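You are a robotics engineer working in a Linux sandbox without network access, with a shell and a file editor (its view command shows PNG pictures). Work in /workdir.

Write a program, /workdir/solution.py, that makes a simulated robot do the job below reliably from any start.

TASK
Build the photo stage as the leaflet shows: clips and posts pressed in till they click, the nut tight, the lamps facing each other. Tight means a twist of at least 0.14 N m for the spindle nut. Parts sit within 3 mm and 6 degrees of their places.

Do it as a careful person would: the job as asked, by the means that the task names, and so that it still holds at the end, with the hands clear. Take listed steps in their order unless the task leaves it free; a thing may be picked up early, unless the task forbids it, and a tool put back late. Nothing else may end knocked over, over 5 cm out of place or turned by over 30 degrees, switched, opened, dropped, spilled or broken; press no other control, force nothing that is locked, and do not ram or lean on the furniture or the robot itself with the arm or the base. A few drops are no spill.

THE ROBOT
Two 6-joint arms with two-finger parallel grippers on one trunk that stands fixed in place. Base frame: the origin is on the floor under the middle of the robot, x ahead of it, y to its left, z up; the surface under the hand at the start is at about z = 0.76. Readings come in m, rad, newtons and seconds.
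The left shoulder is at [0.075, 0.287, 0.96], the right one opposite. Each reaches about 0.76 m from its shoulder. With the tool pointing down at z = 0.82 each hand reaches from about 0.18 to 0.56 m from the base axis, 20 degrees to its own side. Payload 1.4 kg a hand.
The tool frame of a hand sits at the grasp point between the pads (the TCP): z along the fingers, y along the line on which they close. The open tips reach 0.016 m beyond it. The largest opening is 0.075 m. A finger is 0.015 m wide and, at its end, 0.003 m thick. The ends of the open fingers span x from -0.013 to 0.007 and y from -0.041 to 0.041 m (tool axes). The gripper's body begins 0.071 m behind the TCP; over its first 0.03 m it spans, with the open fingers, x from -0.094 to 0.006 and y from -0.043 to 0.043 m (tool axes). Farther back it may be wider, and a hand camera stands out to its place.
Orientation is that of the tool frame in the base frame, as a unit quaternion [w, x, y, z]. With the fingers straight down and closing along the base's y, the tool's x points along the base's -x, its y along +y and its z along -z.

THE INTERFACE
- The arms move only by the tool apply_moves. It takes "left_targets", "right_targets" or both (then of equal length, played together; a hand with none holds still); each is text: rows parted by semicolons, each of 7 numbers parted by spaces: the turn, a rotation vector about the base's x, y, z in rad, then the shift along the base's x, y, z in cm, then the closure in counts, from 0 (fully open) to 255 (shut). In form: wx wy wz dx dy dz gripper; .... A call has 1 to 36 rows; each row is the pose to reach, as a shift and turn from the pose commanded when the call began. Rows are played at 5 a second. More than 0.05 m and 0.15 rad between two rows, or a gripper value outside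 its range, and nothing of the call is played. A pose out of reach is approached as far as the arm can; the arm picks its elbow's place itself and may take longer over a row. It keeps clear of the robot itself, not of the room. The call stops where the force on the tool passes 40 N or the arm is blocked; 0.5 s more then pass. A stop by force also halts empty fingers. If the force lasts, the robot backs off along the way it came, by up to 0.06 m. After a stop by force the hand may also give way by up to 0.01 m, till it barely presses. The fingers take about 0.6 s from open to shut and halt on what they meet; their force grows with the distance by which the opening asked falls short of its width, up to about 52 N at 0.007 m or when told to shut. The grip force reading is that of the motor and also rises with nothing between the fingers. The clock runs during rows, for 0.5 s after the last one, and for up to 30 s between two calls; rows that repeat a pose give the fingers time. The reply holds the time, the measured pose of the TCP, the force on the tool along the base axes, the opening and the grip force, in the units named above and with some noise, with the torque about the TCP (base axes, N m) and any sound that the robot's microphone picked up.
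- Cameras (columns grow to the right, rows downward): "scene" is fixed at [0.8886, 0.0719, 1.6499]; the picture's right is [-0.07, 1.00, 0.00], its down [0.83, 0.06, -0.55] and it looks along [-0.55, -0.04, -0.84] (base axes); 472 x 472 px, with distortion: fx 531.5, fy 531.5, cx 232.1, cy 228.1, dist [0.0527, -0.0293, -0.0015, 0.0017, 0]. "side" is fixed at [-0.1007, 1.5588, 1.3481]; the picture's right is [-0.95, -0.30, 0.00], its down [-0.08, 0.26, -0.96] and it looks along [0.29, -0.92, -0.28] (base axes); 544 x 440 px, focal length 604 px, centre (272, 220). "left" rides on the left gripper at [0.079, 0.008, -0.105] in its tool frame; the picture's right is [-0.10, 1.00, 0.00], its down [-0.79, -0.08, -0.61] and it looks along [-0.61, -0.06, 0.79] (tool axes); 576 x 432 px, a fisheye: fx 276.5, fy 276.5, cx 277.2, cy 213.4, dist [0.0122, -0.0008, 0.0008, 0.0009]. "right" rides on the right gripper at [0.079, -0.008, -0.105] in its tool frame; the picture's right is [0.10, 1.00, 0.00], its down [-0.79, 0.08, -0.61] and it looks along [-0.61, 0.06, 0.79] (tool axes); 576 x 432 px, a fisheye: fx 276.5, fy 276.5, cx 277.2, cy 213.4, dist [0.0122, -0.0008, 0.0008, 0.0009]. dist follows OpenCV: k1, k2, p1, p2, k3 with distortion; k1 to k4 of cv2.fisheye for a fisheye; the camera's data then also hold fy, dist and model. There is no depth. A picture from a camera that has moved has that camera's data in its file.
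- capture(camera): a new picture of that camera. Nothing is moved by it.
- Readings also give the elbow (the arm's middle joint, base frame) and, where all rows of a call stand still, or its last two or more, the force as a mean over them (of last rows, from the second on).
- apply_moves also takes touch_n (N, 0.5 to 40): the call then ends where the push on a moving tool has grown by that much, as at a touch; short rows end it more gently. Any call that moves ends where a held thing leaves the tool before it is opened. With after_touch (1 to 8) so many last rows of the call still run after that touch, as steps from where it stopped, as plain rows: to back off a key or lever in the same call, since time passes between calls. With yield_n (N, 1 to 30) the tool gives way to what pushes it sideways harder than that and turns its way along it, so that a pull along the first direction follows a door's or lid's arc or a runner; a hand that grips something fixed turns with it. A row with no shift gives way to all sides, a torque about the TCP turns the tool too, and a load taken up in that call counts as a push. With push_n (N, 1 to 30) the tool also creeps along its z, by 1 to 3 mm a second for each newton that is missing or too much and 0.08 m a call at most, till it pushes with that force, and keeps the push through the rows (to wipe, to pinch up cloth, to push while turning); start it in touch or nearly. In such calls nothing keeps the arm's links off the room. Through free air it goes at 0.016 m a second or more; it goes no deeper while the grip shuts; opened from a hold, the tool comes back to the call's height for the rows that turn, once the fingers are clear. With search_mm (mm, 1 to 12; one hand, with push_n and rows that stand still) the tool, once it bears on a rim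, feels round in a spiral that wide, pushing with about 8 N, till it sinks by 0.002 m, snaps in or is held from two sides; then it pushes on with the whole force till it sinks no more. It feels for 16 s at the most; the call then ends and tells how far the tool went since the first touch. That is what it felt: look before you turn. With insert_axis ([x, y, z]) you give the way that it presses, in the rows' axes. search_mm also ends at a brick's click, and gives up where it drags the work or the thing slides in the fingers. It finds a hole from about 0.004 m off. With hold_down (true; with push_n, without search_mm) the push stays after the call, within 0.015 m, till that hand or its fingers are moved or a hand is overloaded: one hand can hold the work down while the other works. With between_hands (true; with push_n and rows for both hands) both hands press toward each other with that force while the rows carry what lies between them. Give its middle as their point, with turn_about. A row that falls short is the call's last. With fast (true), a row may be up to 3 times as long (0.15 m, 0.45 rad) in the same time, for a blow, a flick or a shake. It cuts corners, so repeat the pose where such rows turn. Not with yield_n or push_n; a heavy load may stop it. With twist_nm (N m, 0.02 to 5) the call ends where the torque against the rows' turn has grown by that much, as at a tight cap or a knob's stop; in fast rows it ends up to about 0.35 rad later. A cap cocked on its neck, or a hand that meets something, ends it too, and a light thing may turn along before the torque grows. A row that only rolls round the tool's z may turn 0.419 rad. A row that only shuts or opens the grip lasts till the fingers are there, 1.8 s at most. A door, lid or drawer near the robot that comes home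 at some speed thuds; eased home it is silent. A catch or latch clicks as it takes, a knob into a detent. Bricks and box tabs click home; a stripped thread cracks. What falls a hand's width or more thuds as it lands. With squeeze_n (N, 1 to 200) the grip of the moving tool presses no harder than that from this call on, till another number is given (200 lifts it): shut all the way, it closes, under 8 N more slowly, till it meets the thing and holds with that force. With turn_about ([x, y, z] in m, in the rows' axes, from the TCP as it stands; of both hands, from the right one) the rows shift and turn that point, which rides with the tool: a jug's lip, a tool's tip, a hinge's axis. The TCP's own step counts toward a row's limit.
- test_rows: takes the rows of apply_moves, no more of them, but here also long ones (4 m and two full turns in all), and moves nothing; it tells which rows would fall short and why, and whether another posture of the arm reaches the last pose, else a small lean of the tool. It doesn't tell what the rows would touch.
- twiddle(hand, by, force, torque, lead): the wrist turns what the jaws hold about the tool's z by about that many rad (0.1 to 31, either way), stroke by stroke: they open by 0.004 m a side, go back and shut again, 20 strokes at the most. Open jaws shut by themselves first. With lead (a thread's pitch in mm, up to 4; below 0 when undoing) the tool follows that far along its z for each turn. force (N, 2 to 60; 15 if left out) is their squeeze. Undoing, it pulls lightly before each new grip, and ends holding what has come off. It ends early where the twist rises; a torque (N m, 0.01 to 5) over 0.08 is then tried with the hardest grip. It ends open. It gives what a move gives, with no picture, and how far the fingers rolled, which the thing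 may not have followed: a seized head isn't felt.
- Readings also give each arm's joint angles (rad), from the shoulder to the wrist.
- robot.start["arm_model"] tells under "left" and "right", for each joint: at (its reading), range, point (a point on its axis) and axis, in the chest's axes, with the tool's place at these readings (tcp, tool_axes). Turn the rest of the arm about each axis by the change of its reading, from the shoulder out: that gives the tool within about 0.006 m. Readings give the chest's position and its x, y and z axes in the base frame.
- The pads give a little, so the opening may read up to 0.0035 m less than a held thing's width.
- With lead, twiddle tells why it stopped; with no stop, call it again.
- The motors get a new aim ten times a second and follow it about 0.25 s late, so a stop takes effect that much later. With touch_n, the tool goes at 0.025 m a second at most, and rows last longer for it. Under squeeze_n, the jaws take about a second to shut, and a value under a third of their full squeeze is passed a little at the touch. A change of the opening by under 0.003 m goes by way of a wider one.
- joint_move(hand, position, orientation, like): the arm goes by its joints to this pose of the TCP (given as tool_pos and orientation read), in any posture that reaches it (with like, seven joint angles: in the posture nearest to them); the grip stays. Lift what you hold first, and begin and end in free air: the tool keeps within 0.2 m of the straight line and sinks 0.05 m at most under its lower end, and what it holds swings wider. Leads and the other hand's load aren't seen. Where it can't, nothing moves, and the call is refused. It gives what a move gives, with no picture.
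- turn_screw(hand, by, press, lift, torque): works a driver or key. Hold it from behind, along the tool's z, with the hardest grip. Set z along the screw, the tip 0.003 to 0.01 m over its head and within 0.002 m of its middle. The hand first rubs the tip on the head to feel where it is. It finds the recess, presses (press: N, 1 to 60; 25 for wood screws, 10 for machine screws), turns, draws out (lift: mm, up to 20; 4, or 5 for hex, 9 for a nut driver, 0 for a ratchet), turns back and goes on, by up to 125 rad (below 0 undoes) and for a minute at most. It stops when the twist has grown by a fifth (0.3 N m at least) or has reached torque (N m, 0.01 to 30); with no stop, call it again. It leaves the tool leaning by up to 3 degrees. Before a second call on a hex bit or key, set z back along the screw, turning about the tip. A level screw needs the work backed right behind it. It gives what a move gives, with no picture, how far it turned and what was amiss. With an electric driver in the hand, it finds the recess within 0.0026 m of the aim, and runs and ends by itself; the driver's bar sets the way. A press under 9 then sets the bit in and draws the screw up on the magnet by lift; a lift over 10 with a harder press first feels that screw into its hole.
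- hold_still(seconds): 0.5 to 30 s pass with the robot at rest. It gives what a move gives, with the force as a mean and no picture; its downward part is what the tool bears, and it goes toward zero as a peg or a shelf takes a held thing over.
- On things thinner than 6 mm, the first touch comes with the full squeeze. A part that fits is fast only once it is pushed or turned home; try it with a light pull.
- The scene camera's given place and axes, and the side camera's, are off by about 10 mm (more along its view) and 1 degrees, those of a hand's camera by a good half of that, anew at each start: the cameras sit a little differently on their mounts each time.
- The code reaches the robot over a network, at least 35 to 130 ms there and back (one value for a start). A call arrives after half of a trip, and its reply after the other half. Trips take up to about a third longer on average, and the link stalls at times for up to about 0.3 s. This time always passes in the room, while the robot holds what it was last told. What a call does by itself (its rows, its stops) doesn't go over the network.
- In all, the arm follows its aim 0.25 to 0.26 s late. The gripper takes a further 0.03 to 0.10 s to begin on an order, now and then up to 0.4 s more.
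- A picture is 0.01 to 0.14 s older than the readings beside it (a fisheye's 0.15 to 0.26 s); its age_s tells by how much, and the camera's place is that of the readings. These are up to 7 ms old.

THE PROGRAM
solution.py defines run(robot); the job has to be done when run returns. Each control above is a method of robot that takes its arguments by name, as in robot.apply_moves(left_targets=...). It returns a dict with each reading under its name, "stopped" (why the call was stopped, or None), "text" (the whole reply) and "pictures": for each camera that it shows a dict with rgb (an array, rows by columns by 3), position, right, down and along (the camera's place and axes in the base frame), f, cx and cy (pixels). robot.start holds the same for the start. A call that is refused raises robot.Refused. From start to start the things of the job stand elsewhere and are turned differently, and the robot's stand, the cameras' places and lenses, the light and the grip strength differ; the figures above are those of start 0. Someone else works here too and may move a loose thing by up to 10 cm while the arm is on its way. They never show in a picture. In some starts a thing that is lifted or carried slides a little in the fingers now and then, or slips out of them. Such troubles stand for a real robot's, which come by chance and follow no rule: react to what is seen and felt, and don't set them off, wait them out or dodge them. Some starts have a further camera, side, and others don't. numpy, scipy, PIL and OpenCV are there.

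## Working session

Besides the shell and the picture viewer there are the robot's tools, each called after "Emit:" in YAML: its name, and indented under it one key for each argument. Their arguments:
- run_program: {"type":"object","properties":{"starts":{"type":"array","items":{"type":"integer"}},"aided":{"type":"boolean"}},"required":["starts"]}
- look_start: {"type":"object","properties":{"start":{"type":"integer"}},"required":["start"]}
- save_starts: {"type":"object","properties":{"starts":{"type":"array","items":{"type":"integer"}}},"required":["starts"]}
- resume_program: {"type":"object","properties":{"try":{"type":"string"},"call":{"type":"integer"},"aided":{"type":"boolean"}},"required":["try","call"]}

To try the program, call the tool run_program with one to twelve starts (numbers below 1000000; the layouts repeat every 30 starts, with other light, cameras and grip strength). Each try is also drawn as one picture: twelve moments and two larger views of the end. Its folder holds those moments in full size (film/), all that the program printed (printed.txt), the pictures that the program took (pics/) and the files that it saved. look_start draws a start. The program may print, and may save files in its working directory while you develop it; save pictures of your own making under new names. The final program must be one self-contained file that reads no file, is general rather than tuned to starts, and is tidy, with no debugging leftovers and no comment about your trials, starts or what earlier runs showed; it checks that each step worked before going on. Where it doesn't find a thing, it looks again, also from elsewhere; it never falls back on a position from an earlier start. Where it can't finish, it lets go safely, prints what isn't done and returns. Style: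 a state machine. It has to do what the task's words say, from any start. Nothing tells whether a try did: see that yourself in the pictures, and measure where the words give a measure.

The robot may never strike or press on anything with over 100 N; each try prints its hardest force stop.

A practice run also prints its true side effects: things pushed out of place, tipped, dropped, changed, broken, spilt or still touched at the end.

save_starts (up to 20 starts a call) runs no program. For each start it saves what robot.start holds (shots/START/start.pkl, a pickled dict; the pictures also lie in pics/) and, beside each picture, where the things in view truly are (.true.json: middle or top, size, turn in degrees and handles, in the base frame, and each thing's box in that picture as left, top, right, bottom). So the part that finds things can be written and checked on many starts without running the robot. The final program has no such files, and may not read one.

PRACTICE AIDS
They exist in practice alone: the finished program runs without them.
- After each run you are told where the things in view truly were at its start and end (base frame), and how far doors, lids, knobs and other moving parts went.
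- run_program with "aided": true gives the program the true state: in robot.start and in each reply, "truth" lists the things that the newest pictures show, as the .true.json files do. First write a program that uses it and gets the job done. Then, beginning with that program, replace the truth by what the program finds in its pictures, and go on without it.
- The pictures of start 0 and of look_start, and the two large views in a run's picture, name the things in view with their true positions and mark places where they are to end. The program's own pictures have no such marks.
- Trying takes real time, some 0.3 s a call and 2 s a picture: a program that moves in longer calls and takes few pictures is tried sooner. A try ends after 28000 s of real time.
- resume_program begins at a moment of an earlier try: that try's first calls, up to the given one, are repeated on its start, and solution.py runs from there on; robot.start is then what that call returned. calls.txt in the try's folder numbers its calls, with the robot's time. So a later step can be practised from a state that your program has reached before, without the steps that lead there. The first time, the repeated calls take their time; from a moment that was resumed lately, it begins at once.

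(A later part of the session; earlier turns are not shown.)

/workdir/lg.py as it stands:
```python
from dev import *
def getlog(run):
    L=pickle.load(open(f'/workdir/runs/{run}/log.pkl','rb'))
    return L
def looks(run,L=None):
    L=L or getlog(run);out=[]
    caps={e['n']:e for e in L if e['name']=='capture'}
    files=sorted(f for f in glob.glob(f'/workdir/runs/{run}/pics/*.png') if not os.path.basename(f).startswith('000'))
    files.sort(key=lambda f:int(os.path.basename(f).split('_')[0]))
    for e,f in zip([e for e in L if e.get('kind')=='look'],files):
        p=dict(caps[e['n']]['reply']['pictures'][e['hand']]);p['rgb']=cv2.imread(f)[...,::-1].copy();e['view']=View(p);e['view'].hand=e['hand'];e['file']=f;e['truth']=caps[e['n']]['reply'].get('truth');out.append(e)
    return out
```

```bash
cd /workdir; n=$(grep -n "== planning backdrop" runs/020_start85/trace.txt | head -1 | cut -d: -f1); tail -n +$n runs/020_start85/trace.txt | grep -v "way_to\|match \(base\|clip\|lamp\|orange\|blue\|plinth\|post\)\|loose" | cut -c1-200 | head -150; cat js.py
```

```text
745 1489 == planning backdrop wall 3145 cpu 72 mem 239
745 1489 [745] plan ([0.5029 0.199  0.7938],backdrop,None) -> Plan(Opt(left 0.10 w3 z[ 0.432   0.027  -0.9015] at [0.4319 0.4937 0.7659]), seat, Opt(left 0.27 w3 z[-0.0005 -0.4385 -0.8987] at [0.5029 
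745 1489 == taking backdrop wall 3145 cpu 72 mem 239
745 1489   [745] peep_pose (left,backdrop,[0.4309 0.4905 0.9174]) -> [0.4309 0.4905 0.9174] 
748 1496   look left pic 91
748 1496     match backdrop  q 0.96 n 209 s 1.16 [ 1.8 -0.3 -0.2] [ 1.5  0.4 -1.5]
753 1505   [749] reach (left,[0.4314 0.4876 0.8715]) -> 0.001146 | off deg [ 2.7 -2.3 89.9] mm [-70.1 294.4 -28.8] strain [ 0.22  0.24 -0.18  0.   -0.01  0.  ]
755 1508   [753] close_on (backdrop,left,Grasp) -> True width 2.5 of 3.0
755 1508 [745] grip (backdrop,Opt(left 0.10 w3 z[ 0.432   0.027  -0.9015] at [0.4319 0.4937 0.7659])) -> True 
756 1510 == planning backdrop wall 3183 cpu 72 mem 239
756 1510 [756] plan ([0.5028 0.199  0.7938],backdrop,Grasp) -> Plan(Opt(left 0.00 w3 z[ 0.4342  0.0448 -0.8997] at [0.4316 0.4927 0.8079]), seat, Opt(left 0.27 w3 z[-0.0004 -0.4372 -0.8994] at [0.5028
756 1510 == seating backdrop wall 3183 cpu 72 mem 239
760 1517     look left pic 92
760 1517       match backdrop  q 0.90 n 150 s 1.26 [-0.1  0.1  0.1] [-0.4 -0.2  0.2]
760 1517       match backdrop  q 0.89 n 148 s 1.26 [-0.1  0.1  0.1] [-0.4 -0.3  0.2]
760 1517   [758] sight (backdrop,(left)) -> None | off deg [-0.4 -1.9  0.8] mm [ 4.1 -0.9 59.9]
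762 1522   [761] watch (right,backdrop,0.015) -> True 
765 1526   [762] aim_at (backdrop,(0,0),0.001) -> 0.0003536 | off deg [-0.5 -1.4  0.1] mm [ 3.4 -0.7 28.6]
767 1527     look left pic 93
767 1527       match backdrop  q 0.88 n 146 s 1.27 [-0.2 -0.   0.1] [ 0.1 -0.6 -0.1]
767 1527       match backdrop  q 0.87 n 146 s 1.27 [-0.3 -0.   0.1] [ 0.1 -0.9 -0.1]
769 1528     look right pic 94
769 1528       match backdrop  q 0.96 n 194 s 1.32 [-0.1 -0.  -0.2] [0.9 2.4 0.7]
769 1528       match backdrop  q 0.96 n 192 s 1.32 [-0.1 -0.1 -0.2] [0.9 2.5 0.7]
769 1528   [765] sight (backdrop,(left,right)) -> None | off deg [-1.1 -1.6  0.2] mm [ 3.7 -0.7 29.5]
770 1530   [769] aim_at (backdrop,(0,0),0.0004) -> 0.0003103 | off deg [-1.1 -1.6  0.2] mm [ 3.9 -0.7 29.6]
771 1533     [770] dip (left,0.01739,[ 0.0437 -0.      0.0961]) -> True | off deg [-0.8  0.1  0.3] mm [-0.7 -0.1 16.1] strain [0.   0.16 0.   0.   0.   0.  ]
771 1533   [770] land (backdrop,(0,0)) -> None | off deg [-0.8  0.1  0.3] mm [-0.7 -0.1 16.1]
772 1536     [771] push (left,[ 0.0437 -0.      0.0961],2,0.003,1.5,12) -> True | off deg [0.  0.  0.2] mm [-0.4  3.8  6.7] strain [0. 0. 0. 0. 0. 0.]
772 1536   [771] enter (backdrop) -> True | off deg [0.  0.  0.2] mm [-0.4  3.8  6.7]
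773 1538     [772] push (left,[ 0.0437 -0.      0.0961],2,0.00874,0,6) -> True | off deg [-0.1 -0.1  0. ] mm [-0.3  2.5  0.1] strain [0.   0.   0.52 0.   0.   0.  ]
774 1540     [773] push (left,[ 0.0437 -0.      0.0961],2,0.002074,0,6) -> True | off deg [-0.2 -0.1  0.1] mm [0.1 2.  0.2] strain [0.   0.   0.77 0.   0.   0.  ]
774 1540   [772] slide_home (backdrop) -> True | off deg [-0.2 -0.1  0.1] mm [0.1 2.  0.2]
777 1541       look left pic 95
777 1541         match backdrop  q 0.81 n 140 s 1.22 [ 0.1  0.2 -0.1] [-0.3 -0.3  0.1]
777 1541         match backdrop  q 0.80 n 140 s 1.22 [ 0.2  0.2 -0.1] [-0.3  0.1  0. ]
779 1543       look right pic 96
779 1543         match backdrop  q 0.97 n 164 s 1.22 [ 0.2 -0.2  0.1] [-0.3  1.7 -0. ]
779 1543         match backdrop  q 0.97 n 166 s 1.22 [ 0.1 -0.2  0.1] [-0.3  1.9 -0.1]
779 1543     [775] sight (backdrop,(left,right)) -> None | off deg [ 0.2 -0.1  0.2] mm [0.3 4.6 0.1]
781 1546     [779] reach (left,[0.5034 0.1994 0.8995],0.0008) -> 0.0001616 | off deg [ 0.3  0.1 -0. ] mm [0.  0.3 0.4] strain [ 0.    0.    0.06  0.   -0.01  0.  ]
784 1548       look left pic 97
784 1548         match backdrop  q 0.77 n 135 s 1.21 [0.3 0.  0.1] [ 0.1 -0.2  0.2]
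784 1548         match backdrop  q 0.75 n 131 s 1.21 [ 0.5 -0.1  0.1] [0.3 0.5 0. ]
786 1549       look right pic 98
786 1549         match backdrop  q 0.95 n 168 s 1.24 [-0.3 -0.1  0.1] [ 0.1  0.3 -0.1]
786 1549         match backdrop  q 0.95 n 167 s 1.24 [-0.4 -0.1  0.1] [ 0.2  0.4 -0.2]
786 1549     [782] sight (backdrop,(left,right)) -> None | off deg [ 0.4 -0.  -0.1] mm [ 0.1 -0.   0.4]
786 1549   [774] centre (backdrop,(left,right)) -> None 
786 1549 [756] insert (backdrop) -> None | off deg [ 0.4 -0.  -0.1] mm [ 0.1 -0.   0.4]
789 1554 == verifying backdrop wall 3328 cpu 76 mem 239
792 1556   look left pic 99
792 1556     match backdrop  q 0.75 n 140 s 1.00 [ 0.4 -0.3 -0. ] [-0.  -0.1  1.6]
792 1556 [789] examine (backdrop,map) -> True 
792 1556 [792] fault (backdrop) -> None 
792 1556 [792] fault (backdrop) -> None 
792 1556 == finishing backdrop wall 3338 cpu 77 mem 239
792 1556 == choosing backdrop wall 3338 cpu 77 mem 239
792 1556 == checking None wall 3338 cpu 77 mem 239
793 1564 [792] park (right) -> None 
796 1570 look left pic 100
796 1570     match platter  q 0.94 n 146 s 0.86 [-0.   0.2 -0. ] [0.  0.3 0. ]
796 1570 [796] examine (plinth,(view#796)) -> True 
796 1570   [796] mistaken (view#796,lamp) -> False 
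796 1570 [796] examine (left lamp,(view#796)) -> True 
796 1570   [796] mistaken (view#796,lamp) -> False 
796 1570 [796] examine (right lamp,(view#796)) -> True 
796 1570   [796] mistaken (view#796,lamp) -> False 
796 1570 [796] examine (orange filter,(view#796)) -> True 
796 1570   [796] mistaken (view#796,lamp) -> False 
796 1570 [796] examine (blue filter,(view#796)) -> True 
796 1570     match backdrop  q 0.81 n 160 s 1.18 [-0.3 -0.6 -0.1] [ 1.7 -1.8 -1.7]
796 1570 [796] examine (backdrop,(view#796)) -> True 
796 1570 [796] park (right) -> None 
799 1574 look left pic 101
799 1574     match platter  q 1.00 n 174 s 0.88 [-0.   0.2 -0. ] [-0.5 -0.3 -0.5]
799 1574 [799] examine (plinth,(view#799)) -> True 
799 1574   [799] mistaken (view#799,lamp) -> False 
799 1574 [799] examine (left lamp,(view#799)) -> True 
799 1574   [799] mistaken (view#799,lamp) -> False 
799 1574 [799] examine (right lamp,(view#799)) -> True 
799 1574   [799] mistaken (view#799,lamp) -> False 
799 1574 [799] examine (orange filter,(view#799)) -> True 
799 1574   [799] mistaken (view#799,lamp) -> False 
799 1574 [799] examine (blue filter,(view#799)) -> True 
799 1574     match backdrop  q 0.80 n 170 s 1.16 [-0.3  0.4  0.1] [ 0.4 -0.8 -1. ]
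799 1574 [799] examine (backdrop,(view#799)) -> True 
799 1574 [799] fault (plinth) -> None 
799 1574 [799] fault (left lamp) -> None 
799 1574 [799] fault (right lamp) -> None 
799 1574 [799] fault (orange filter) -> None 
799 1574 [799] fault (blue filter) -> None 
799 1574 [799] fault (backdrop) -> turn 
799 1574 == choosing None wall 3374 cpu 79 mem 239
799 1574 == verifying backdrop wall 3374 cpu 79 mem 239
799 1574 [799] examine (backdrop,map) -> False 
799 1574   [799] park (right) -> None 
802 1580   look left pic 102
802 1580     match backdrop  q 0.93 n 265 s 1.09 [-0.4  0.2 -0.2] [ 0.5 -0.8 -2. ]
802 1580   [802] park (right) -> None 
805 1584   look left pic 103
805 1584     match backdrop  q 0.80 n 205 s 1.17 [ 0.1 -0.1 -0.1] [ 0.6 -0.7 -0.9]
805 1584 [799] examine (backdrop,<generator object Surveyor.survey at 0x7f9ccb2e2340>) -> True 
805 1584 [805] fault (backdrop) -> place 
805 1584 == planning backdrop wall 3401 cpu 80 mem 239
805 1584 [805] plan ([0.5026 0.1995 0.7939],backdrop,None) -> Plan(Opt(left 0.08 w3 z[ 0.0035 -0.3759 -0.9267] at [0.5034 0.197  0.7939]), seat, Opt(left 0.07 w3 z[-0.0005 -0.3748 -0.9271] at [0.5026 
805 1584 == taking backdrop wall 3402 cpu 80 mem 239
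805 1584   [805] peep_pose (left,backdrop,[0.5028 0.1987 0.9456]) -> [0.5028 0.1987 0.9456] 
809 1591   look left pic 104
809 1591     match backdrop  q 0.93 n 158 s 0.93 [0.  0.  0.2] [ 0.3  0.4 -0.1]
812 1598   [810] reach (left,[0.5028 0.1987 0.9006]) -> 0.001649 | off deg [-0.  -0.3 -0.2] mm [ 0.8 -2.4  0.1] strain [0. 0. 0. 0. 0. 0.]
814 1602   [812] close_on (backdrop,left,Grasp) -> True width 2.1 of 3.0
814 1602 [805] grip (backdrop,Opt(left 0.08 w3 z[ 0.0035 -0.3759 -0.9267] at [0.5034 0.197  0.7939])) -> True 
815 1604 == planning backdrop wall 3435 cpu 80 mem 239
815 1604 [815] plan ([0.5027 0.1995 0.7939],backdrop,Grasp) -> Plan(Opt(left 0.00 w3 z[ 0.0012 -0.3725 -0.928 ] at [0.5027 0.1976 0.8375]), seat, Opt(left 0.07 w3 z[-0.0004 -0.3752 -0.9269] at [0.5027
815 1604 == seating backdrop wall 3435 cpu 80 mem 239
819 1607     look left pic 105
819 1607       match backdrop  q 0.85 n 118 s 0.73 [1.2 0.1 0.2] [-0.1  1.7 -0.3]
819 1607       match backdrop  q 0.86 n 119 s 0.73 [1.3 0.1 0.2] [-0.   1.8 -0.4]
819 1607   [817] sight (backdrop,(left)) -> None | off deg [ 1.2 -1.7 -0.2] mm [ 3.5  0.3 56.9]
821 1617   [820] watch (right,backdrop,0.015) -> True 
828 1627   [821] aim_at (backdrop,(0,0),0.001) -> 0.001105 | off deg [-0.5 -1.9  0.1] mm [ 4.3 -1.  32.1]
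830 1628     look left pic 106
830 1628       match backdrop  q 0.89 n 124 s 0.71 [0.5 0.  0.1] [-0.1  0.5 -0.2]
830 1628       match backdrop  q 0.88 n 123 s 0.70 [0.5 0.  0.1] [-0.1  0.5 -0.3]
832 1629     look right pic 107
832 1629       match backdrop  q 0.87 n 142 s 1.22 [-1.4 -0.5 -0.2] [ 1.1 -1.6  2. ]
832 1629       match backdrop  q 0.86 n 141 s 1.21 [-1.4 -0.5 -0.3] [ 1.  -1.9  2.1]
832 1629   [828] sight (backdrop,(left,right)) -> None | off deg [-1.5 -2.3 -0.1] mm [ 5.3 -1.8 33.7]
847 1651   [832] aim_at (backdrop,(0,0),0.0004) -> 0.0003421 | off deg [-0.3 -2.2  0.1] mm [ 5.5  0.1 33.2]
848 1654     [847] dip (left,0.02104,[-0.0374 -0.0005  0.0971]) -> True | off deg [-0.3  0.1  0.2] mm [-0.1  0.5 16. ] strain [0.   0.09 0.   0.   0.   0.  ]
848 1654   [847] land (backdrop,(0,0)) -> None | off deg [-0.3  0.1  0.2] mm [-0.1  0.5 16. ]
849 1657     [848] push (left,[-0.0374 -0.0005  0.0971],2,0.003,1.5,12) -> True | off deg [ 0.9 -0.1 -0. ] mm [0.4 5.3 5.2] strain [0. 0. 0. 0. 0. 0.]
849 1657   [848] enter (backdrop) -> True | off deg [ 0.9 -0.1 -0. ] mm [0.4 5.3 5.2]
850 1659     [849] push (left,[-0.0374 -0.0005  0.0971],2,0.007189,0,6) -> True | off deg [ 0.9 -0.2 -0. ] mm [0.8 4.9 1.8] strain [ 0.    0.28  0.81 -0.04  0.01  0.  ]
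851 1660     [850] push (left,[-0.0374 -0.0005  0.0971],2,0.003788,0,6) -> True | off deg [ 0.8 -0.2 -0.1] mm [1.1 4.  1.7] strain [ 0.    0.31  0.95 -0.06  0.04  0.  ]
851 1660   [849] slide_home (backdrop) -> True | off deg [ 0.8 -0.2 -0.1] mm [1.1 4.  1.7]
854 1662       look left pic 108
854 1662         match backdrop  q 0.84 n 114 s 0.80 [ 0.  -0.   0.1] [ 0.   0.3 -0.1]
854 1662         match backdrop  q 0.84 n 115 s 0.81 [ 0.4 -0.   0.1] [ 0.   0.7 -0.2]
856 1664       look right pic 109
856 1664         match backdrop  q 0.85 n 81 s 1.16 [ 0.  -0.  -0.2] [-0.2  0.1 -0.3]
856 1664         match backdrop  q 0.87 n 83 s 1.16 [-0.  -0.  -0.2] [-0.2  0.1 -0.4]
856 1664     [852] sight (backdrop,(left,right)) -> None | off deg [ 1.  -0.1  0. ] mm [0.2 5.9 1.3]
860 1670     [856] reach (left,[0.503  0.2004 0.8985],0.0008) -> 0.000426 | off deg [-0.2 -0.1 -0.1] mm [ 0.5 -0.6  0.8] strain [-0.25  0.    0.02  0.    0.    0.03]
863 1672       look left pic 110
863 1672         match backdrop  q 0.75 n 105 s 0.75 [0.1 0.  0.1] [-0.  -0.2  0.1]
863 1672         match backdrop  q 0.75 n 105 s 0.75 [0.3 0.  0.1] [ 0.  -0.   0.1]
865 1673       look right pic 111
865 1673         match backdrop  q 0.84 n 82 s 1.20 [ 0.3  0.3 -0.2] [-0.2  1.   0.4]
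"""job(run,n): the job as frozen at the last state before call n"""
from lg import *
src=open('/workdir/src/rec.py').read()
import io,zlib
REC=[type('R',(),{'start':{}})()]
exec(src[src.index('class Thawer'):src.index('RESUME=')])
def job_at(L,n):
    e=[e for e in L if e.get('kind')=='state' and e['n']<=n][-1]
    return thaw(e['job'])[0]
```

```bash
cd /workdir; n=$(grep -n "^865 " runs/020_start85/trace.txt | head -1 | cut -d: -f1); tail -n +$n runs/020_start85/trace.txt | grep -v "way_to" | cut -c1-200; echo; echo "=== backdrop after release in all runs"; for f in runs/01[6-9]*/trace.txt runs/020*/trace.txt; do echo -n "$(dirname $f | cut -d/ -f2): "; grep -A12 "== verifying backdrop" $f | grep "match backdrop loose" | cut -d' ' -f8- | tr '\n' '|'; echo; done; cat src/body.py | sed -n 1,247p
```

```text
865 1673       look right pic 111
865 1673         match backdrop  q 0.84 n 82 s 1.20 [ 0.3  0.3 -0.2] [-0.2  1.   0.4]
865 1673         match backdrop loose q 0.82 n 80 s 1.22 [0.7 0.2 0. ] [0.  3.7 0.2]
865 1673         match backdrop loose q 0.24 n 30 s 0.50 [-0.6 -0.5  1.2] [ 0.2 -4.1 -3.5]
865 1673         match backdrop loose q 0.75 n 58 s 1.08 [-14.6  -2.4   0.3] [  2.9 -24.4 -18.7]
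865 1673         match backdrop loose q 0.91 n 86 s 1.08 [-9.1 -0.8  0.4] [  1.  -15.   -7.1]
865 1673         match backdrop loose q 0.87 n 78 s 1.16 [10.7  0.9 -0.7] [-0.8 21.4 -3.3]
865 1673         match backdrop loose q 0.26 n 40 s 0.30 [-2.1  0.1 -1.3] [-1.3 -0.1 -3.7]
865 1673         match backdrop loose q 0.36 n 72 s 0.52 [3.4 0.6 0.7] [-0.9  6.4 -7.8]
865 1673         match backdrop  q 0.85 n 83 s 1.20 [ 0.3  0.3 -0.2] [-0.1  1.3  0.4]
865 1673         match backdrop loose q 0.84 n 82 s 1.22 [0.7 0.2 0. ] [0.  3.6 0.2]
865 1673         match base  q 0.91 n 213 s 0.68 [-0.  -0.   0.1] [-0.4 -0.4 -0. ]
865 1673         match base loose q 0.89 n 214 s 0.69 [-0.1 -0.   0.3] [-0.6 -0.4 -0.1]
865 1673         match clip  q 0.90 n 25 s 1.07 [ 0.  -0.1 -0.1] [-0.1  0.  -0.2]
865 1673         match clip  q 0.94 n 62 s 1.28 [-0.  0.  0.] [-0.5 -0.1 -0.1]
865 1673     [861] sight (backdrop,(left,right)) -> None | off deg [0.7 0.2 0. ] mm [0.  1.  1.6]
870 1680     [865] reach (left,[0.5027 0.2002 0.8976],0.0008) -> 0.001871 | off deg [-0.5 -0.4  0.1] mm [ 1.5 -2.5  1.1] strain [-0.04  0.    0.15  0.    0.03  0.  ]
873 1682       look left pic 112
873 1682         match backdrop  q 0.74 n 104 s 0.76 [ 0.1 -0.  -0.1] [ 0.   0.2 -0.2]
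873 1682         match backdrop loose q 0.77 n 110 s 0.79 [3.8 0.  0.2] [-0.   4.6 -1.2]
873 1682         match backdrop loose q 0.40 n 70 s 0.67 [-0.9 -0.5 -0.5] [-0.  -1.3 -0.8]
873 1682         match backdrop loose q 0.73 n 110 s 0.70 [-3.6 -0.8  1.5] [-0.1 -5.4 -1.9]
873 1682         match backdrop loose q 0.77 n 115 s 0.80 [-3.2 -0.2  0.7] [-0.  -5.5 -0.4]
873 1682         match backdrop loose q 0.81 n 100 s 0.79 [ 9.3 -0.1 -0.3] [ 0.3 17.9 -7.3]
873 1682         match backdrop loose q 0.50 n 148 s 0.50 [ 3.3 -0.4 -0.8] [ 0.   9.6 -7.9]
873 1682         match backdrop loose q 0.44 n 99 s 0.48 [ 4.2 -0.9 -0.9] [-0.   6.2 -8.6]
873 1682         match backdrop  q 0.76 n 105 s 0.76 [ 0.6  0.  -0. ] [ 0.   0.8 -0.3]
873 1682         match backdrop loose q 0.77 n 110 s 0.79 [3.8 0.  0.2] [-0.   4.7 -1.2]
873 1682         match base  q 0.97 n 235 s 0.73 [-0.2 -0.1 -0. ] [ 0.3 -0.1  0.1]
873 1682         match base loose q 0.97 n 235 s 0.73 [-0.1 -0.1 -0. ] [ 0.3 -0.2  0.1]
873 1682         match clip  q 0.00 n 0 s 0.00 [0. 0. 0.] [0. 0. 0.]
873 1682         match clip  q 0.94 n 42 s 1.34 [-0.1 -0.2 -0.3] [ 0.1 -0.1 -0. ]
875 1683       look right pic 113
875 1683         match backdrop  q 0.86 n 85 s 1.19 [ 0.4  0.  -0.3] [ 0.2  0.9 -0.3]
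875 1683         match backdrop loose q 0.83 n 82 s 1.20 [ 0.3  0.  -0.5] [ 0.5  0.9 -0.3]
875 1683         match backdrop loose q 0.25 n 26 s 0.42 [-1.5  0.5  1.6] [-1.8 -4.6 -4.8]
875 1683         match backdrop loose q 0.82 n 71 s 1.10 [-14.6  -3.1  -0.4] [  4.8 -24.3 -15.9]
875 1683         match backdrop loose q 0.88 n 89 s 1.15 [-11.5  -0.5   0.1] [  0.6 -19.9  -3. ]
875 1683         match backdrop loose q 0.92 n 79 s 1.22 [ 8.5  1.5 -0.6] [-2.8 13.7 -5.6]
875 1683         match backdrop loose q 0.27 n 47 s 0.24 [ 4.4  0.1 -1.5] [-2.2  9.4 -3.4]
875 1683         match backdrop loose q 0.39 n 77 s 0.55 [6.1 0.6 0.8] [ -1.5   8.3 -13.1]
875 1683         match backdrop  q 0.84 n 84 s 1.18 [ 0.6 -0.  -0.3] [ 0.4  1.7 -0.2]
875 1683         match backdrop loose q 0.83 n 82 s 1.20 [ 0.3  0.  -0.5] [ 0.5  0.8 -0.3]
875 1683         match base  q 0.89 n 215 s 0.69 [ 0.  -0.1  0.1] [-0.  -0.2  0.3]
875 1683         match base loose q 0.88 n 212 s 0.69 [-0.  -0.   0.2] [-0.1 -0.2  0.3]
875 1683         match clip  q 0.84 n 23 s 1.01 [ 0.  -0.2 -0. ] [-0.2  0.1  0.1]
875 1683         match clip  q 0.96 n 65 s 1.34 [0.  0.2 0.1] [-0.3 -0.1  0.2]
875 1683     [871] sight (backdrop,(left,right)) -> None | off deg [ 0.7 -0.3 -0.1] mm [ 0.8 -0.3  0.9]
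875 1683   [851] centre (backdrop,(left,right)) -> None 
875 1683 [815] insert (backdrop) -> None | off deg [ 0.7 -0.3 -0.1] mm [ 0.8 -0.3  0.9]
878 1688 == verifying backdrop wall 3618 cpu 85 mem 239
881 1690   look left pic 114
881 1690     match base  q 0.97 n 217 s 0.70 [ 0.1  0.2 -0. ] [-0.7 -0.4  1.1]
881 1690     match base loose q 0.97 n 216 s 0.70 [ 0.2  0.2 -0. ] [-0.7 -0.5  1.1]
881 1690     match clip  q 0.84 n 23 s 1.19 [-0.1  0.  -0.1] [0.1 0.1 0.1]
881 1690     match clip  q 0.98 n 37 s 1.20 [-0.  -0.  -0.1] [ 0.   0.  -0.1]
881 1690     match backdrop  q 0.94 n 157 s 1.00 [0.5 0.  0.2] [-0.  -0.1 -0.3]
881 1690     match backdrop loose q 0.96 n 162 s 1.02 [ 1.  -0.   0.2] [ 0.1 -1.  -1.5]
881 1690 [878] examine (backdrop,map) -> True 
881 1690 [881] fault (backdrop) -> None 
881 1690 [881] fault (backdrop) -> None 
881 1690 == finishing backdrop wall 3624 cpu 86 mem 239
881 1690 == choosing backdrop wall 3624 cpu 86 mem 239
881 1690 == checking None wall 3624 cpu 86 mem 239
881 1690 == leaving None wall 3624 cpu 86 mem 239
882 1695 [881] park (left) -> None 
883 1702 [882] park (right) -> None 

=== backdrop after release in all runs
016_start15: 
016_start21: 
016_start23: 
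016_start7: 
017_start31: backdrop loose q 0.88 n 209 s 1.17 [-2.1 -0.   0.1] [-0.   0.  -1.1]|
017_start35: backdrop loose q 0.87 n 165 s 1.09 [-0.6 -0.1  0.1] [ 0.  -1.  -0.7]|
017_start39: backdrop loose q 0.89 n 177 s 1.03 [-0.7 -0.1  0.1] [-0.4  0.3 -0.9]|backdrop loose q 0.74 n 198 s 1.10 [ 1.   0.6 -0.3] [ 0.2  1.5 -1.5]|backdrop loose q 0.96 n 168 s 1.11 [0.2 0.1 0.2] [ 0.1 -0.2 -4.6]|
017_start44: backdrop loose q 0.85 n 166 s 1.05 [-0.2  0.1  0.3] [-0.  -0.7 -0.4]|
017_start47: backdrop loose q 0.90 n 201 s 0.91 [-0.1  0.2  0.5] [-0.  -1.1 -0.7]|
017_start48: backdrop loose q 0.63 n 113 s 0.92 [ 0.2  0.5 -0.1] [ 0.5  0.4 -8.9]|backdrop loose q 0.90 n 158 s 0.86 [-0.5 -0.2 -0. ] [-0.2 -0.2 -0.7]|
017_start52: backdrop loose q 0.29 n 19 s 0.31 [ 0.1  2.6 -4.3] [ 0.2  0.  -0.2]|backdrop loose q 0.98 n 184 s 1.26 [-1.5 -2.7 -0.4] [0.3 3.  2.6]|backdrop loose q 0.33 n 30 s 0.38 [0.4 2.  2. ] [-0.2  0.1 -2.6]|backdrop loose q 0.94 n 149 s 1.22 [-1.5 -0.6 -0.2] [0.3 1.5 2.3]|
017_start54: 
017_start55: 
017_start56: backdrop loose q 0.73 n 199 s 0.90 [ 0.9  1.9 -0.6] [ 1.6 -0.7  2.1]|backdrop loose q 0.96 n 132 s 1.15 [-2.1 -0.4 -0.3] [0.9 3.3 2.5]|
018_start47: 
020_start60: backdrop loose q 0.96 n 264 s 1.03 [ 0.2 -0.  -0.1] [-1.  -1.  -1.6]|
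020_start62: backdrop loose q 0.92 n 181 s 1.07 [-0.5 -0.   0.2] [ 0.  -0.2 -0.8]|
020_start63: backdrop loose q 0.83 n 126 s 1.04 [0.7 2.1 1. ] [ 0.8 -1.7 -0.8]|backdrop loose q 0.99 n 149 s 1.26 [ 1.9 -0.3  0.7] [ 1.  -2.7 -1.5]|
020_start64: backdrop loose q 1.00 n 221 s 1.08 [-0.3 -0.5  0. ] [ 0.6 -1.4 -1. ]|
020_start68: 
020_start81: backdrop loose q 0.91 n 258 s 0.96 [ 2.1  1.4 -1.2] [ 1.3 -0.1 -2.5]|backdrop loose q 0.98 n 187 s 1.14 [-2.8 -3.3 -1.1] [1.9 4.8 1.7]|backdrop loose q 0.86 n 171 s 0.79 [-0.6 -0.  -0. ] [1.  0.7 1.7]|
020_start83: backdrop loose q 0.80 n 159 s 1.13 [ 0.2 -0.2  0.1] [ 0.6 -1.1 -0.9]|
020_start84: backdrop loose q 0.87 n 202 s 0.98 [ 0.6 -0.   0.3] [0.1 1.3 0.7]|
020_start85: backdrop loose q 0.75 n 143 s 0.99 [ 0.3 -0.2 -0. ] [-0.1 -0.2  1.6]|backdrop loose q 0.93 n 265 s 1.10 [-0.5  0.2 -0.3] [ 0.6 -1.  -2.3]|backdrop loose q 0.96 n 162 s 1.02 [ 1.  -0.   0.2] [ 0.1 -1.  -1.5]|
020_start89: backdrop loose q 0.85 n 153 s 1.16 [-0.1  0.   0.6] [0.  0.  0.2]|backdrop loose q 0.83 n 225 s 1.16 [-0.3 -0.7  0.2] [ 1.5 -1.  -0.7]|backdrop loose q 0.52 n 52 s 0.62 [1.3 1.1 0.4] [  1.5   1.2 -11.3]|


# ---------------------------------------------------------------- moving and looking

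class Lost(Trouble):
    """A part is not where it was thought to be."""


class Bumped(Trouble):
    """A hand has met something on its way."""


def park_pose(hand):
    return tool_pose([0.28, 0.47 * SIDE[hand], 1.05], 0.6 * SIDE[hand], 0.4)


class Body:
    """The robot with what it knows: free moves, exact moves and pictures."""

    def __init__(self, robot):
        self.robot = robot
        self.arms = {hand: Arm(robot, hand) for hand in HANDS}
        for hand in HANDS:
            self.arms[hand].mate = self.arms[OTHER[hand]]
        self.world = World(self.arms)
        self.chance = np.random.default_rng(0)
        self.berth = 0.025

    def load(self, hand):
        return next((t for t in self.world.things if t.found and t.parent == hand), None)

    def lost(self, thing, how):
        """Forgets a thing but for where it was last, and gives the trouble to raise."""
        self.world.put(thing, None, self.world.pose(thing), spread(30, 30, 50, 50))
        thing.found = False
        return Lost('the %s %s' % (thing.name, how))

    def check_hold(self, hand):
        if self.load(hand) and self.arms[hand].width < EMPTY:
            raise self.lost(self.load(hand), 'has left the %s hand' % hand)

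    def joints_for(self, hand, T):
        q = self.world.joints_for(hand, T)
        if leeway(q) < -0.04:
            raise Trouble('out of reach of the %s hand' % hand)
        return q

    def travel(self, hand, q, width=None, polite=True):
        """Goes to joint angles by a free way, and opens to a width: at the end, if there is little room at the start.
        Politely, the other hand first makes room."""
        arm, room = self.arms[hand], Room(self.world, hand)
        early = width and room.clearance(arm.q, width) > min(0.015, room.clearance(arm.q, arm.width) - 0.001)
        if polite:
            self.make_room(hand, [q])
        for _ in range(3):
            goals = self.way_to(hand, q, max(arm.width, width if early else 0), polite)
            done = arm.follow(goals, counts(width) if early else None)
            self.world.age()
            self.check_hold(hand)
            if done:
                self.check_arrival(hand, goals)
                break
            self.back_off(hand)
        if gap(forward(hand, arm.q), forward(hand, q))[0] > 0.025:
            raise Trouble('the %s hand was stopped on its way' % hand)
        if width and not early:
            arm.open_to(width)

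    def way_to(self, hand, q, width, polite):
        """The joint angles, row by row, of a free way that slows down at its corners."""
        start = self.arms[hand].q
        way = Room(self.world, hand).route(start, q, width, self.berth)
        if way is None and polite:
            self.park(OTHER[hand])
            way = Room(self.world, hand).route(start, q, width, self.berth)
        if way is None:
            raise Trouble('no free way for the %s hand' % hand)
        goals = []
        for a, b in zip(way, way[1:]):
            n = int(np.abs((b - a) * [0.5, 0.5, 0.45, 0.25, 0.2, 0.2]).max() / 0.026) + 2
            goals += [a + (b - a) * (0.5 - 0.5 * np.cos(np.pi * (i + 1) / n)) for i in range(n)]
        return goals

    def check_arrival(self, hand, goals):
        """Takes any strain off an arm that has gone through these goals; if it was held up, it goes back along them."""
        arm = self.arms[hand]
        if np.abs(arm.strain).max() < 0.02:
            return
        force = np.linalg.norm(arm.reply[hand + '_wrist_force'])
        away = np.array([np.dot(gap(forward(hand, q), forward(hand, arm.q)), (1, 0.1)) for q in goals])
        arm.ease()
        if force > 7 or away[-1] > 0.02:
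            back = [goals[k] for k in range(away.argmin(), -1, -1) if away[k] < 0.07]
            arm.follow([arm.q] + back)
            self.berth = min(self.berth + 0.01, 0.045)
            raise Bumped('the %s hand has met something on its way' % hand)

    def back_off(self, hand):
        """Takes a short step to where there is most room."""
        arm, room = self.arms[hand], Room(self.world, hand)
        steps = [q for q in arm.q + 0.07 * (self.chance.normal(0, 1, (80, 6)) + 0.5 * RAISE) if leeway(q) > 0]
        margin = min(room.clearance(arm.q, arm.width), 0.01) - 0.001
        for q in sorted(steps, key=lambda q: -room.clearance(q, arm.width, far=0.1))[:5]:
            if room.all_along(arm.q, q, lambda q: room.clearance(q, arm.width) >= margin):
                arm.follow(list(np.linspace(arm.q, q, 5)[1:]))
                break

    def travel_to(self, hand, T, width=None, polite=True):
        self.travel(hand, self.joints_for(hand, T), width, polite)

    def travel_over(self, hand, T, least):
        """Goes to some way over a pose, and by a little more where the arm is long enough."""
        heights = [h for h in least + np.array([0.018, 0.012, 0.006])
                   if leeway(self.world.joints_for(hand, shifted(T, h * UP))) > 0.03]
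        self.travel_to(hand, shifted(T, max(heights, default=least) * UP))

    def park(self, hand):
        if gap(self.world.tool(hand), park_pose(hand))[0] > 0.05:
            self.travel_to(hand, park_pose(hand), polite=False)

    def make_room(self, hand, postures):
        """Parks the other hand if it is near any of these postures."""
        room = Room(self.world, hand)
        if any(arms_gap(room.balls(hand, q, self.world.rough_tool(hand, q), OPENING, room.load), room.other) < 0.035
               for q in postures):
            self.park(OTHER[hand])

    def glide(self, hand, T, step=0.012):
        """Moves a tool along a straight line."""
        start = self.world.tool(hand)
        far, turn = gap(start, T)
        n = int(max(far / step, turn / 0.06)) + 2
        done = self.arms[hand].follow([self.joints_for(hand, between(start, T, 0.5 - 0.5 * np.cos(np.pi * (i + 1) / n)))
                                       for i in range(n)])
        self.world.age()
        self.check_hold(hand)
        return done

    def reach(self, hand, T, within=0.0018):
        """Glides to a pose, and aims beyond it by a miss that keeps coming back; gives the miss that is left."""
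        beyond = miss = np.zeros(3)
        for _ in range(5):
            self.glide(hand, shifted(T, beyond), 0.008)
            last, miss = miss, self.miss(hand, T, (0, 0, 0.008))[3:]
            if np.linalg.norm(miss) < within or np.abs(self.arms[hand].strain * STIFFNESS).max() > 2.0:
                break
            if unit(last) @ unit(miss) > 0.6:
                beyond = np.clip(beyond + 0.8 * miss, -0.006, 0.006)
        return np.linalg.norm(miss)

    def touch_down(self, hand, T):
        """Lowers a hand to T, where it or its load is to meet what lies under it."""
        for beyond in (0.002, 0.005):
            self.glide(hand, shifted(T, -beyond * UP), 0.006)
            if self.miss(hand, T, (0, 0, 0.012))[5] > -0.0008:
                break

    def lift(self, hand, height):
        """Raises a tool straight up, by less where the arm is too short."""
        T = self.world.tool(hand)
        for h in np.arange(height, 0.004, -0.005):
            if leeway(self.world.joints_for(hand, shifted(T, h * UP))) > -0.02:
                return self.glide(hand, shifted(T, h * UP), 0.009)
        return self.dip(hand, -height)

    def miss(self, hand, T, point):
        """The nudge that would take a tool to the pose T, about a point that rides with it."""
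        return offset(T @ pose(None, point), self.world.tool(hand) @ pose(None, point))

    def slopes(self, hand, point, q=None):
        q = (self.arms[hand].q if q is None else q) + self.world.errors[hand][OFFSETS]
        return jacobian(hand, q, apply(forward(hand, q), point))

    def foresee(self, hand, T, point):
        """The miss and the slopes that there will be once the shoulder has dipped a point to its height in T."""
        world, q = self.world, self.arms[hand].q.copy()
        start = inv(world.rough_tool(hand, q)) @ world.tool(hand) @ pose(None, point)
        for _ in range(3):
            e, J = offset(T @ pose(None, point), world.rough_tool(hand, q) @ start), self.slopes(hand, point, q)
            q[1] += e[5] / J[5, 1]
        return e, J

    def line_up(self, hand, T, point, within, turn_matters=True):
        """Sets the other joints so that a dip of the shoulder brings the tool to T; gives the miss that is left."""
        arm = self.arms[hand]
        weights = 1 / np.array([0.025, 0.025, 0.012 if turn_matters else 0.2, within, within, within])
        arm.ease()
        for attempt in range(10):
            e, J = self.foresee(hand, T, point)
            if np.linalg.norm(e * weights) < 1.1 + 0.08 * attempt or attempt == 9:
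                break
            choices = []
            for joints in itertools.product((0, 1), (1,), (0, 1), (0, 1), (0, 1), (0, 1)):
                k, dq = np.flatnonzero(joints), np.zeros(6)
                dq[k] = np.linalg.lstsq((J * weights[:, None])[:, k], e * weights, rcond=None)[0]
                cost = np.linalg.norm((J @ dq - e) * weights) + np.dot(joints, [0.7, 0, 1.0, 0.25, 0.15, 0.1])
                choices += [(cost, dq, np.array(joints, bool) & (np.arange(6) != 1))] if len(k) > 1 else []
            _, dq, joints = min(choices, key=lambda choice: choice[0])
            sinks = -(J[5] * joints) @ dq
            if sinks > 0.002 and -self.miss(hand, T, point)[5] - sinks < 0.009:
                arm.dip(sinks / J[5, 1], 0.01)
            arm.swing(arm.q + dq, joints)
            self.check_hold(hand)
        self.world.age()
        return np.linalg.norm(e[3:])

    def dip(self, hand, depth, point=(0, 0, 0)):
        """Lowers a point on the shoulder's arc (or raises it, for a depth below zero)."""
        lever = -self.slopes(hand, point)[5, 1]
        done = self.arms[hand].dip(depth / lever, 0.003 / lever)
        self.check_hold(hand)
        return done

    def push(self, hand, point, force, travel=0.0, wiggle=0.0, rows=5):
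        """Presses a point down with a force and along some way, while the wrist may wiggle it."""
        arm, J, T = self.arms[hand], self.slopes(hand, point), self.world.tool(hand)
        ends = [self.world.joints_for(hand, shifted(T, -d * UP)) for d in (0, max(travel, 0.001))]
        way = np.zeros(6) if ends[0] is None or ends[1] is None else (ends[1] - ends[0]) / max(travel, 0.001)
        ahead, back = arm.band(arm.q)
        goal = arm.q + np.where(way > 0, ahead, -back) * np.minimum(np.abs(way), 1) - J[5] * force / STIFFNESS
        aims = []
        for i in range(1, rows + 1):
            phase, fade = i * np.pi / 3, min(1, i / 2, (rows - i) / 3)
            shake = wiggle * fade * np.array([0, 0, 0, 0.02 * np.cos(phase), 0.016 * np.sin(phase), 0.016 * np.cos(phase / 2)])
            aims.append(arm.aim + (goal - arm.aim) * min(1, i / 3) + way * travel * min(1, i / (rows - 1)) + shake)
        done = arm.send(aims)
        self.check_hold(hand)
        return done

    def look(self, hand):
        """A picture from a hand at rest, with where its camera and both hands were."""
        arm = self.arms[hand]
        for _ in range(4):
            before = arm.q
            arm.rest(1)
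            if np.abs(arm.q - before).max() < 0.0025:
                break
        self.world.age()
        self.check_hold(hand)
        view = View(self.robot.capture(camera=hand)['pictures'][hand])
        view.hand = hand
        self.place(view)
        return view

    def place(self, view):
        view.cam, view.hands = self.world.camera(view.hand), self.world.bodies()[:2]
        view.free = uncovered(view)
```

```bash
cd /workdir; cat src/arm.py; sed -n 780,800p runs/020_start85/calls.txt | cut -c1-400; cat qq.py
```

```text
# ---------------------------------------------------------------- driving a soft arm
# A joint moves only once its aim leads it by its friction, which grows with its load.
# Tables of friction hold the lead (rad) for turning ahead, then for turning back.

FRICTION = np.array([[7, 6, 6, 19, 16, 15.5], [7.3, 9, 8, 18, 16.5, 15.5]]) / 1000
FRICTION_PER_NM = np.array([[0, 1.9, 1.9, 3, 0, 0], [0, 2.7, 2.7, 8, 0, 0]]) / 1000
STIFFNESS = np.array([80.0, 80.0, 80.0, 10.0, 10.0, 10.0])
EASY = np.array([0.7, 0.0, 0.0, 0.6, 0.7, 0.7])
OPENING, EMPTY = 0.075, 0.0005


class Trouble(Exception):
    """A step that did not work out."""


class Arm:
    """Sends joint aims as rows, and leads each joint by as much as its friction holds it back."""

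    def __init__(self, robot, hand):
        self.robot, self.hand = robot, hand
        self.friction = FRICTION.copy()
        self.grip, self.aim, self.heard, self.mate = 0, None, [], None
        self.adrift, self.crowded = True, False
        self.read(robot.start, True)

    def band(self, q):
        return self.friction + FRICTION_PER_NM * np.abs(weight_torque(self.hand, q))

    def read(self, reply, stopped):
        """Takes in the readings; after a stop the commanded pose is only known to be near the hand."""
        hand = self.hand
        q = joints_of(hand, reply[hand + '_joint angles'])
        weights = np.r_[[0.4] * 3, [4.0] * 3][:, None]
        J = jacobian(hand, q) * weights
        miss = offset(read_pose(reply, hand), forward(hand, q)) * weights[:, 0]
        self.q = q + np.linalg.solve(J.T @ J + np.eye(6), J.T @ miss)
        if stopped:
            self.aim, self.adrift = self.q, True
        self.width = reply[hand + '_width']
        self.reply = reply
        lag, (ahead, back) = self.aim - self.q, self.band(self.q)
        self.play = np.clip(lag / np.array([0.005, 0.025, 0.02, 0.02, 0.012, 0.012]), -1, 1)
        self.strain = lag - np.clip(lag, -1.2 * back, 1.2 * ahead)
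        self.load = weight_torque(hand, self.q) - STIFFNESS * self.strain

    def anchor(self):
        """Makes the commanded pose known by asking for the present one."""
        T = forward(self.hand, self.q)
        x, y, z, w = Rotation.from_matrix(T[:3, :3]).as_quat()
        try:
            reply = self.robot.joint_move(hand=self.hand, position=T[:3, 3].tolist(), orientation=[w, x, y, z])
        except self.robot.Refused:
            return
        self.aim, self.adrift = self.q, False
        self.take_in(reply)

    def take_in(self, reply):
        """Takes in the reply to a move; tells whether that ran to its end."""
        short = [str(reply[key]) for key in reply if 'out of reach' in key]
        self.crowded |= any('other arm' in why for why in short)
        self.heard += [reply['heard']] if reply.get('heard') else []
        self.read(reply, reply['stopped'] or short)
        self.mate.read(reply, reply['stopped'])
        return not (reply['stopped'] or short)

    def send(self, aims, grip=None, **options):
        """Plays joint aims, one a row; tells whether they ran to their end."""
        if self.adrift:
            self.anchor()
        self.grip = self.grip if grip is None else grip
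        steps, last = [], self.aim
        for aim in aims:
            aim = np.clip(aim, Q_LOW, Q_HIGH)
            aim[2] = max(aim[2], FORE_RISE + 0.1)
            far, turn = gap(forward(self.hand, last), forward(self.hand, aim))
            n = int(max(far / 0.04, turn / 0.13)) + 1
            steps += [last + (aim - last) * (i + 1) / n for i in range(n)]
            last = aim
        for i in range(0, len(steps), 36):
            start = forward(self.hand, self.aim)
            rows = [offset(forward(self.hand, q), start) * [1, 1, 1, 100, 100, 100] for q in steps[i:i + 36]]
            text = ';'.join(' '.join('%.6f' % v for v in row) + ' %d' % self.grip for row in rows)
            reply = self.robot.apply_moves(**{self.hand + '_targets': text}, **options)
            self.aim = steps[i:i + 36][-1]
            if not self.take_in(reply):
                self.anchor()
                return False
        return True

    def lead(self, goals):
        """The aims that bring the joints through these angles."""
        at, aim, aims = self.q, self.aim - self.strain, []
        for goal in goals:
            moves, (ahead, back) = np.abs(goal - at) > 0.0006, self.band(goal)
            aim = np.where(moves, goal + np.where(goal > at, ahead, -back), aim)
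            at = np.where(moves, goal, at)
            aims.append(aim)
        return aims

    def note_friction(self, side, joints, gain):
        """Learns from the lag at which joints have come to rest."""
        lag = (self.aim - self.q) * (1 - 2 * side)
        self.friction[side] += gain * joints * np.clip(lag - self.band(self.q)[side], -0.008, 0.008)
        self.friction = np.clip(self.friction, FRICTION - [0.004, *[0.008] * 5], FRICTION + 0.008)

    def follow(self, goals, grip=None):
        """Goes through joint angles in free air."""
        way, aims = goals[-1] - ([self.q] + goals)[max(0, len(goals) - 5)], self.lead(goals)
        if not self.send(aims + aims[-1:], grip):
            return False
        for side in (0, 1):
            self.note_friction(side, way * (1 - 2 * side) > 0.012, 0.15)
        return True

    def easy_aim(self, q):
        """The aim at which the joints rest at q well within their friction, their play always to the same side."""
        ahead, back = self.band(q)
        return q + (ahead - back) / 2 + EASY * (ahead + back) / 2

    def ease(self):
        """Takes all strain off the joints."""
        n = 2 + int(np.abs(self.strain).max() / 0.04)
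        goal = self.easy_aim(self.q)
        return self.send([self.aim + (goal - self.aim) * (i + 1) / n for i in range(n)])

    def swing(self, goal, joints):
        """Brings some joints to their goals with a short run-up, always from the same side; the others rest."""
        goal = np.where(joints, goal, self.q)
        (ahead, back), rest = self.band(goal), self.easy_aim(goal)
        run = np.array([0.006, 0.008, 0.008, 0.012, 0.012, 0.012])
        start = np.minimum(goal - run, self.q)
        first = np.where(start < self.q, start - back, self.aim)
        aims = [first, first] + [goal + ahead - (goal - start) * s for s in (0.8, 0.35, 0.08, 0, 0)]
        if not self.send([np.where(joints, aim, rest) for aim in aims]):
            return False
        self.note_friction(0, joints, 0.25)
        return self.send([self.easy_aim(self.q)])

    def dip(self, angle, pace):
        """Turns the shoulder's pitch alone, which takes the hand down (or up) on an arc."""
        ahead, back = self.band(self.q)[:, 1]
        n = int(abs(angle) / pace) + 2
        aims = np.tile(self.aim, (n + 2, 1))
        aims[:, 1] = self.q[1] + (ahead if angle > 0 else -back) + angle * np.minimum(np.arange(n + 2) / n, 1)
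        return self.send(list(aims))

    def rest(self, rows=2):
        return self.send([self.aim] * rows)

    def open_to(self, width):
        self.send([self.aim] * 2, counts(width))
        for _ in range(2):
            if self.width < width - 0.004:
                self.rest()

    def shut(self, force):
        self.send([self.aim] * 6, 255, squeeze_n=force)
        for _ in range(3):
            width = self.width
            self.rest(1)
            if abs(self.width - width) < 0.0005:
                break

    def clicked(self):
        return any(word in sound for sound in self.heard for word in ('snap', 'click'))


def counts(width):
    return int(round(255 * np.clip(1 - width / OPENING, 0, 1)))
780 1544.7 s apply_moves
781 1545.9 s apply_moves
782 1547.0 s apply_moves
783 1547.8 s apply_moves
784 1547.9 s capture
785 1549.3 s apply_moves
786 1549.4 s capture
787 1551.0 s apply_moves
788 1552.3 s apply_moves
789 1554.5 s apply_moves
790 1555.4 s apply_moves
791 1556.2 s apply_moves
792 1556.3 s capture
793 1563.5 s apply_moves
794 1568.8 s apply_moves
795 1569.6 s apply_moves
796 1569.7 s capture
797 1573.6 s apply_moves
798 1574.5 s apply_moves
799 1574.6 s capture
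800 1579.0 s apply_moves
from lg import *
np.set_printoptions(precision=3,suppress=True,linewidth=200)
L=getlog(sys.argv[1])
for e in L:
    if e.get('kind')=='send' and int(sys.argv[2])<=e['n']<=int(sys.argv[3]):
        T=forward(e['hand'],e['q'])
        print(e['n'],e['hand'][0],'q',e['q'],'lag',(1000*(e['aim']-e['q'])).round(),'p',T[:3,3],'z',T[:3,2].round(2),'x',T[:3,0].round(2))
```

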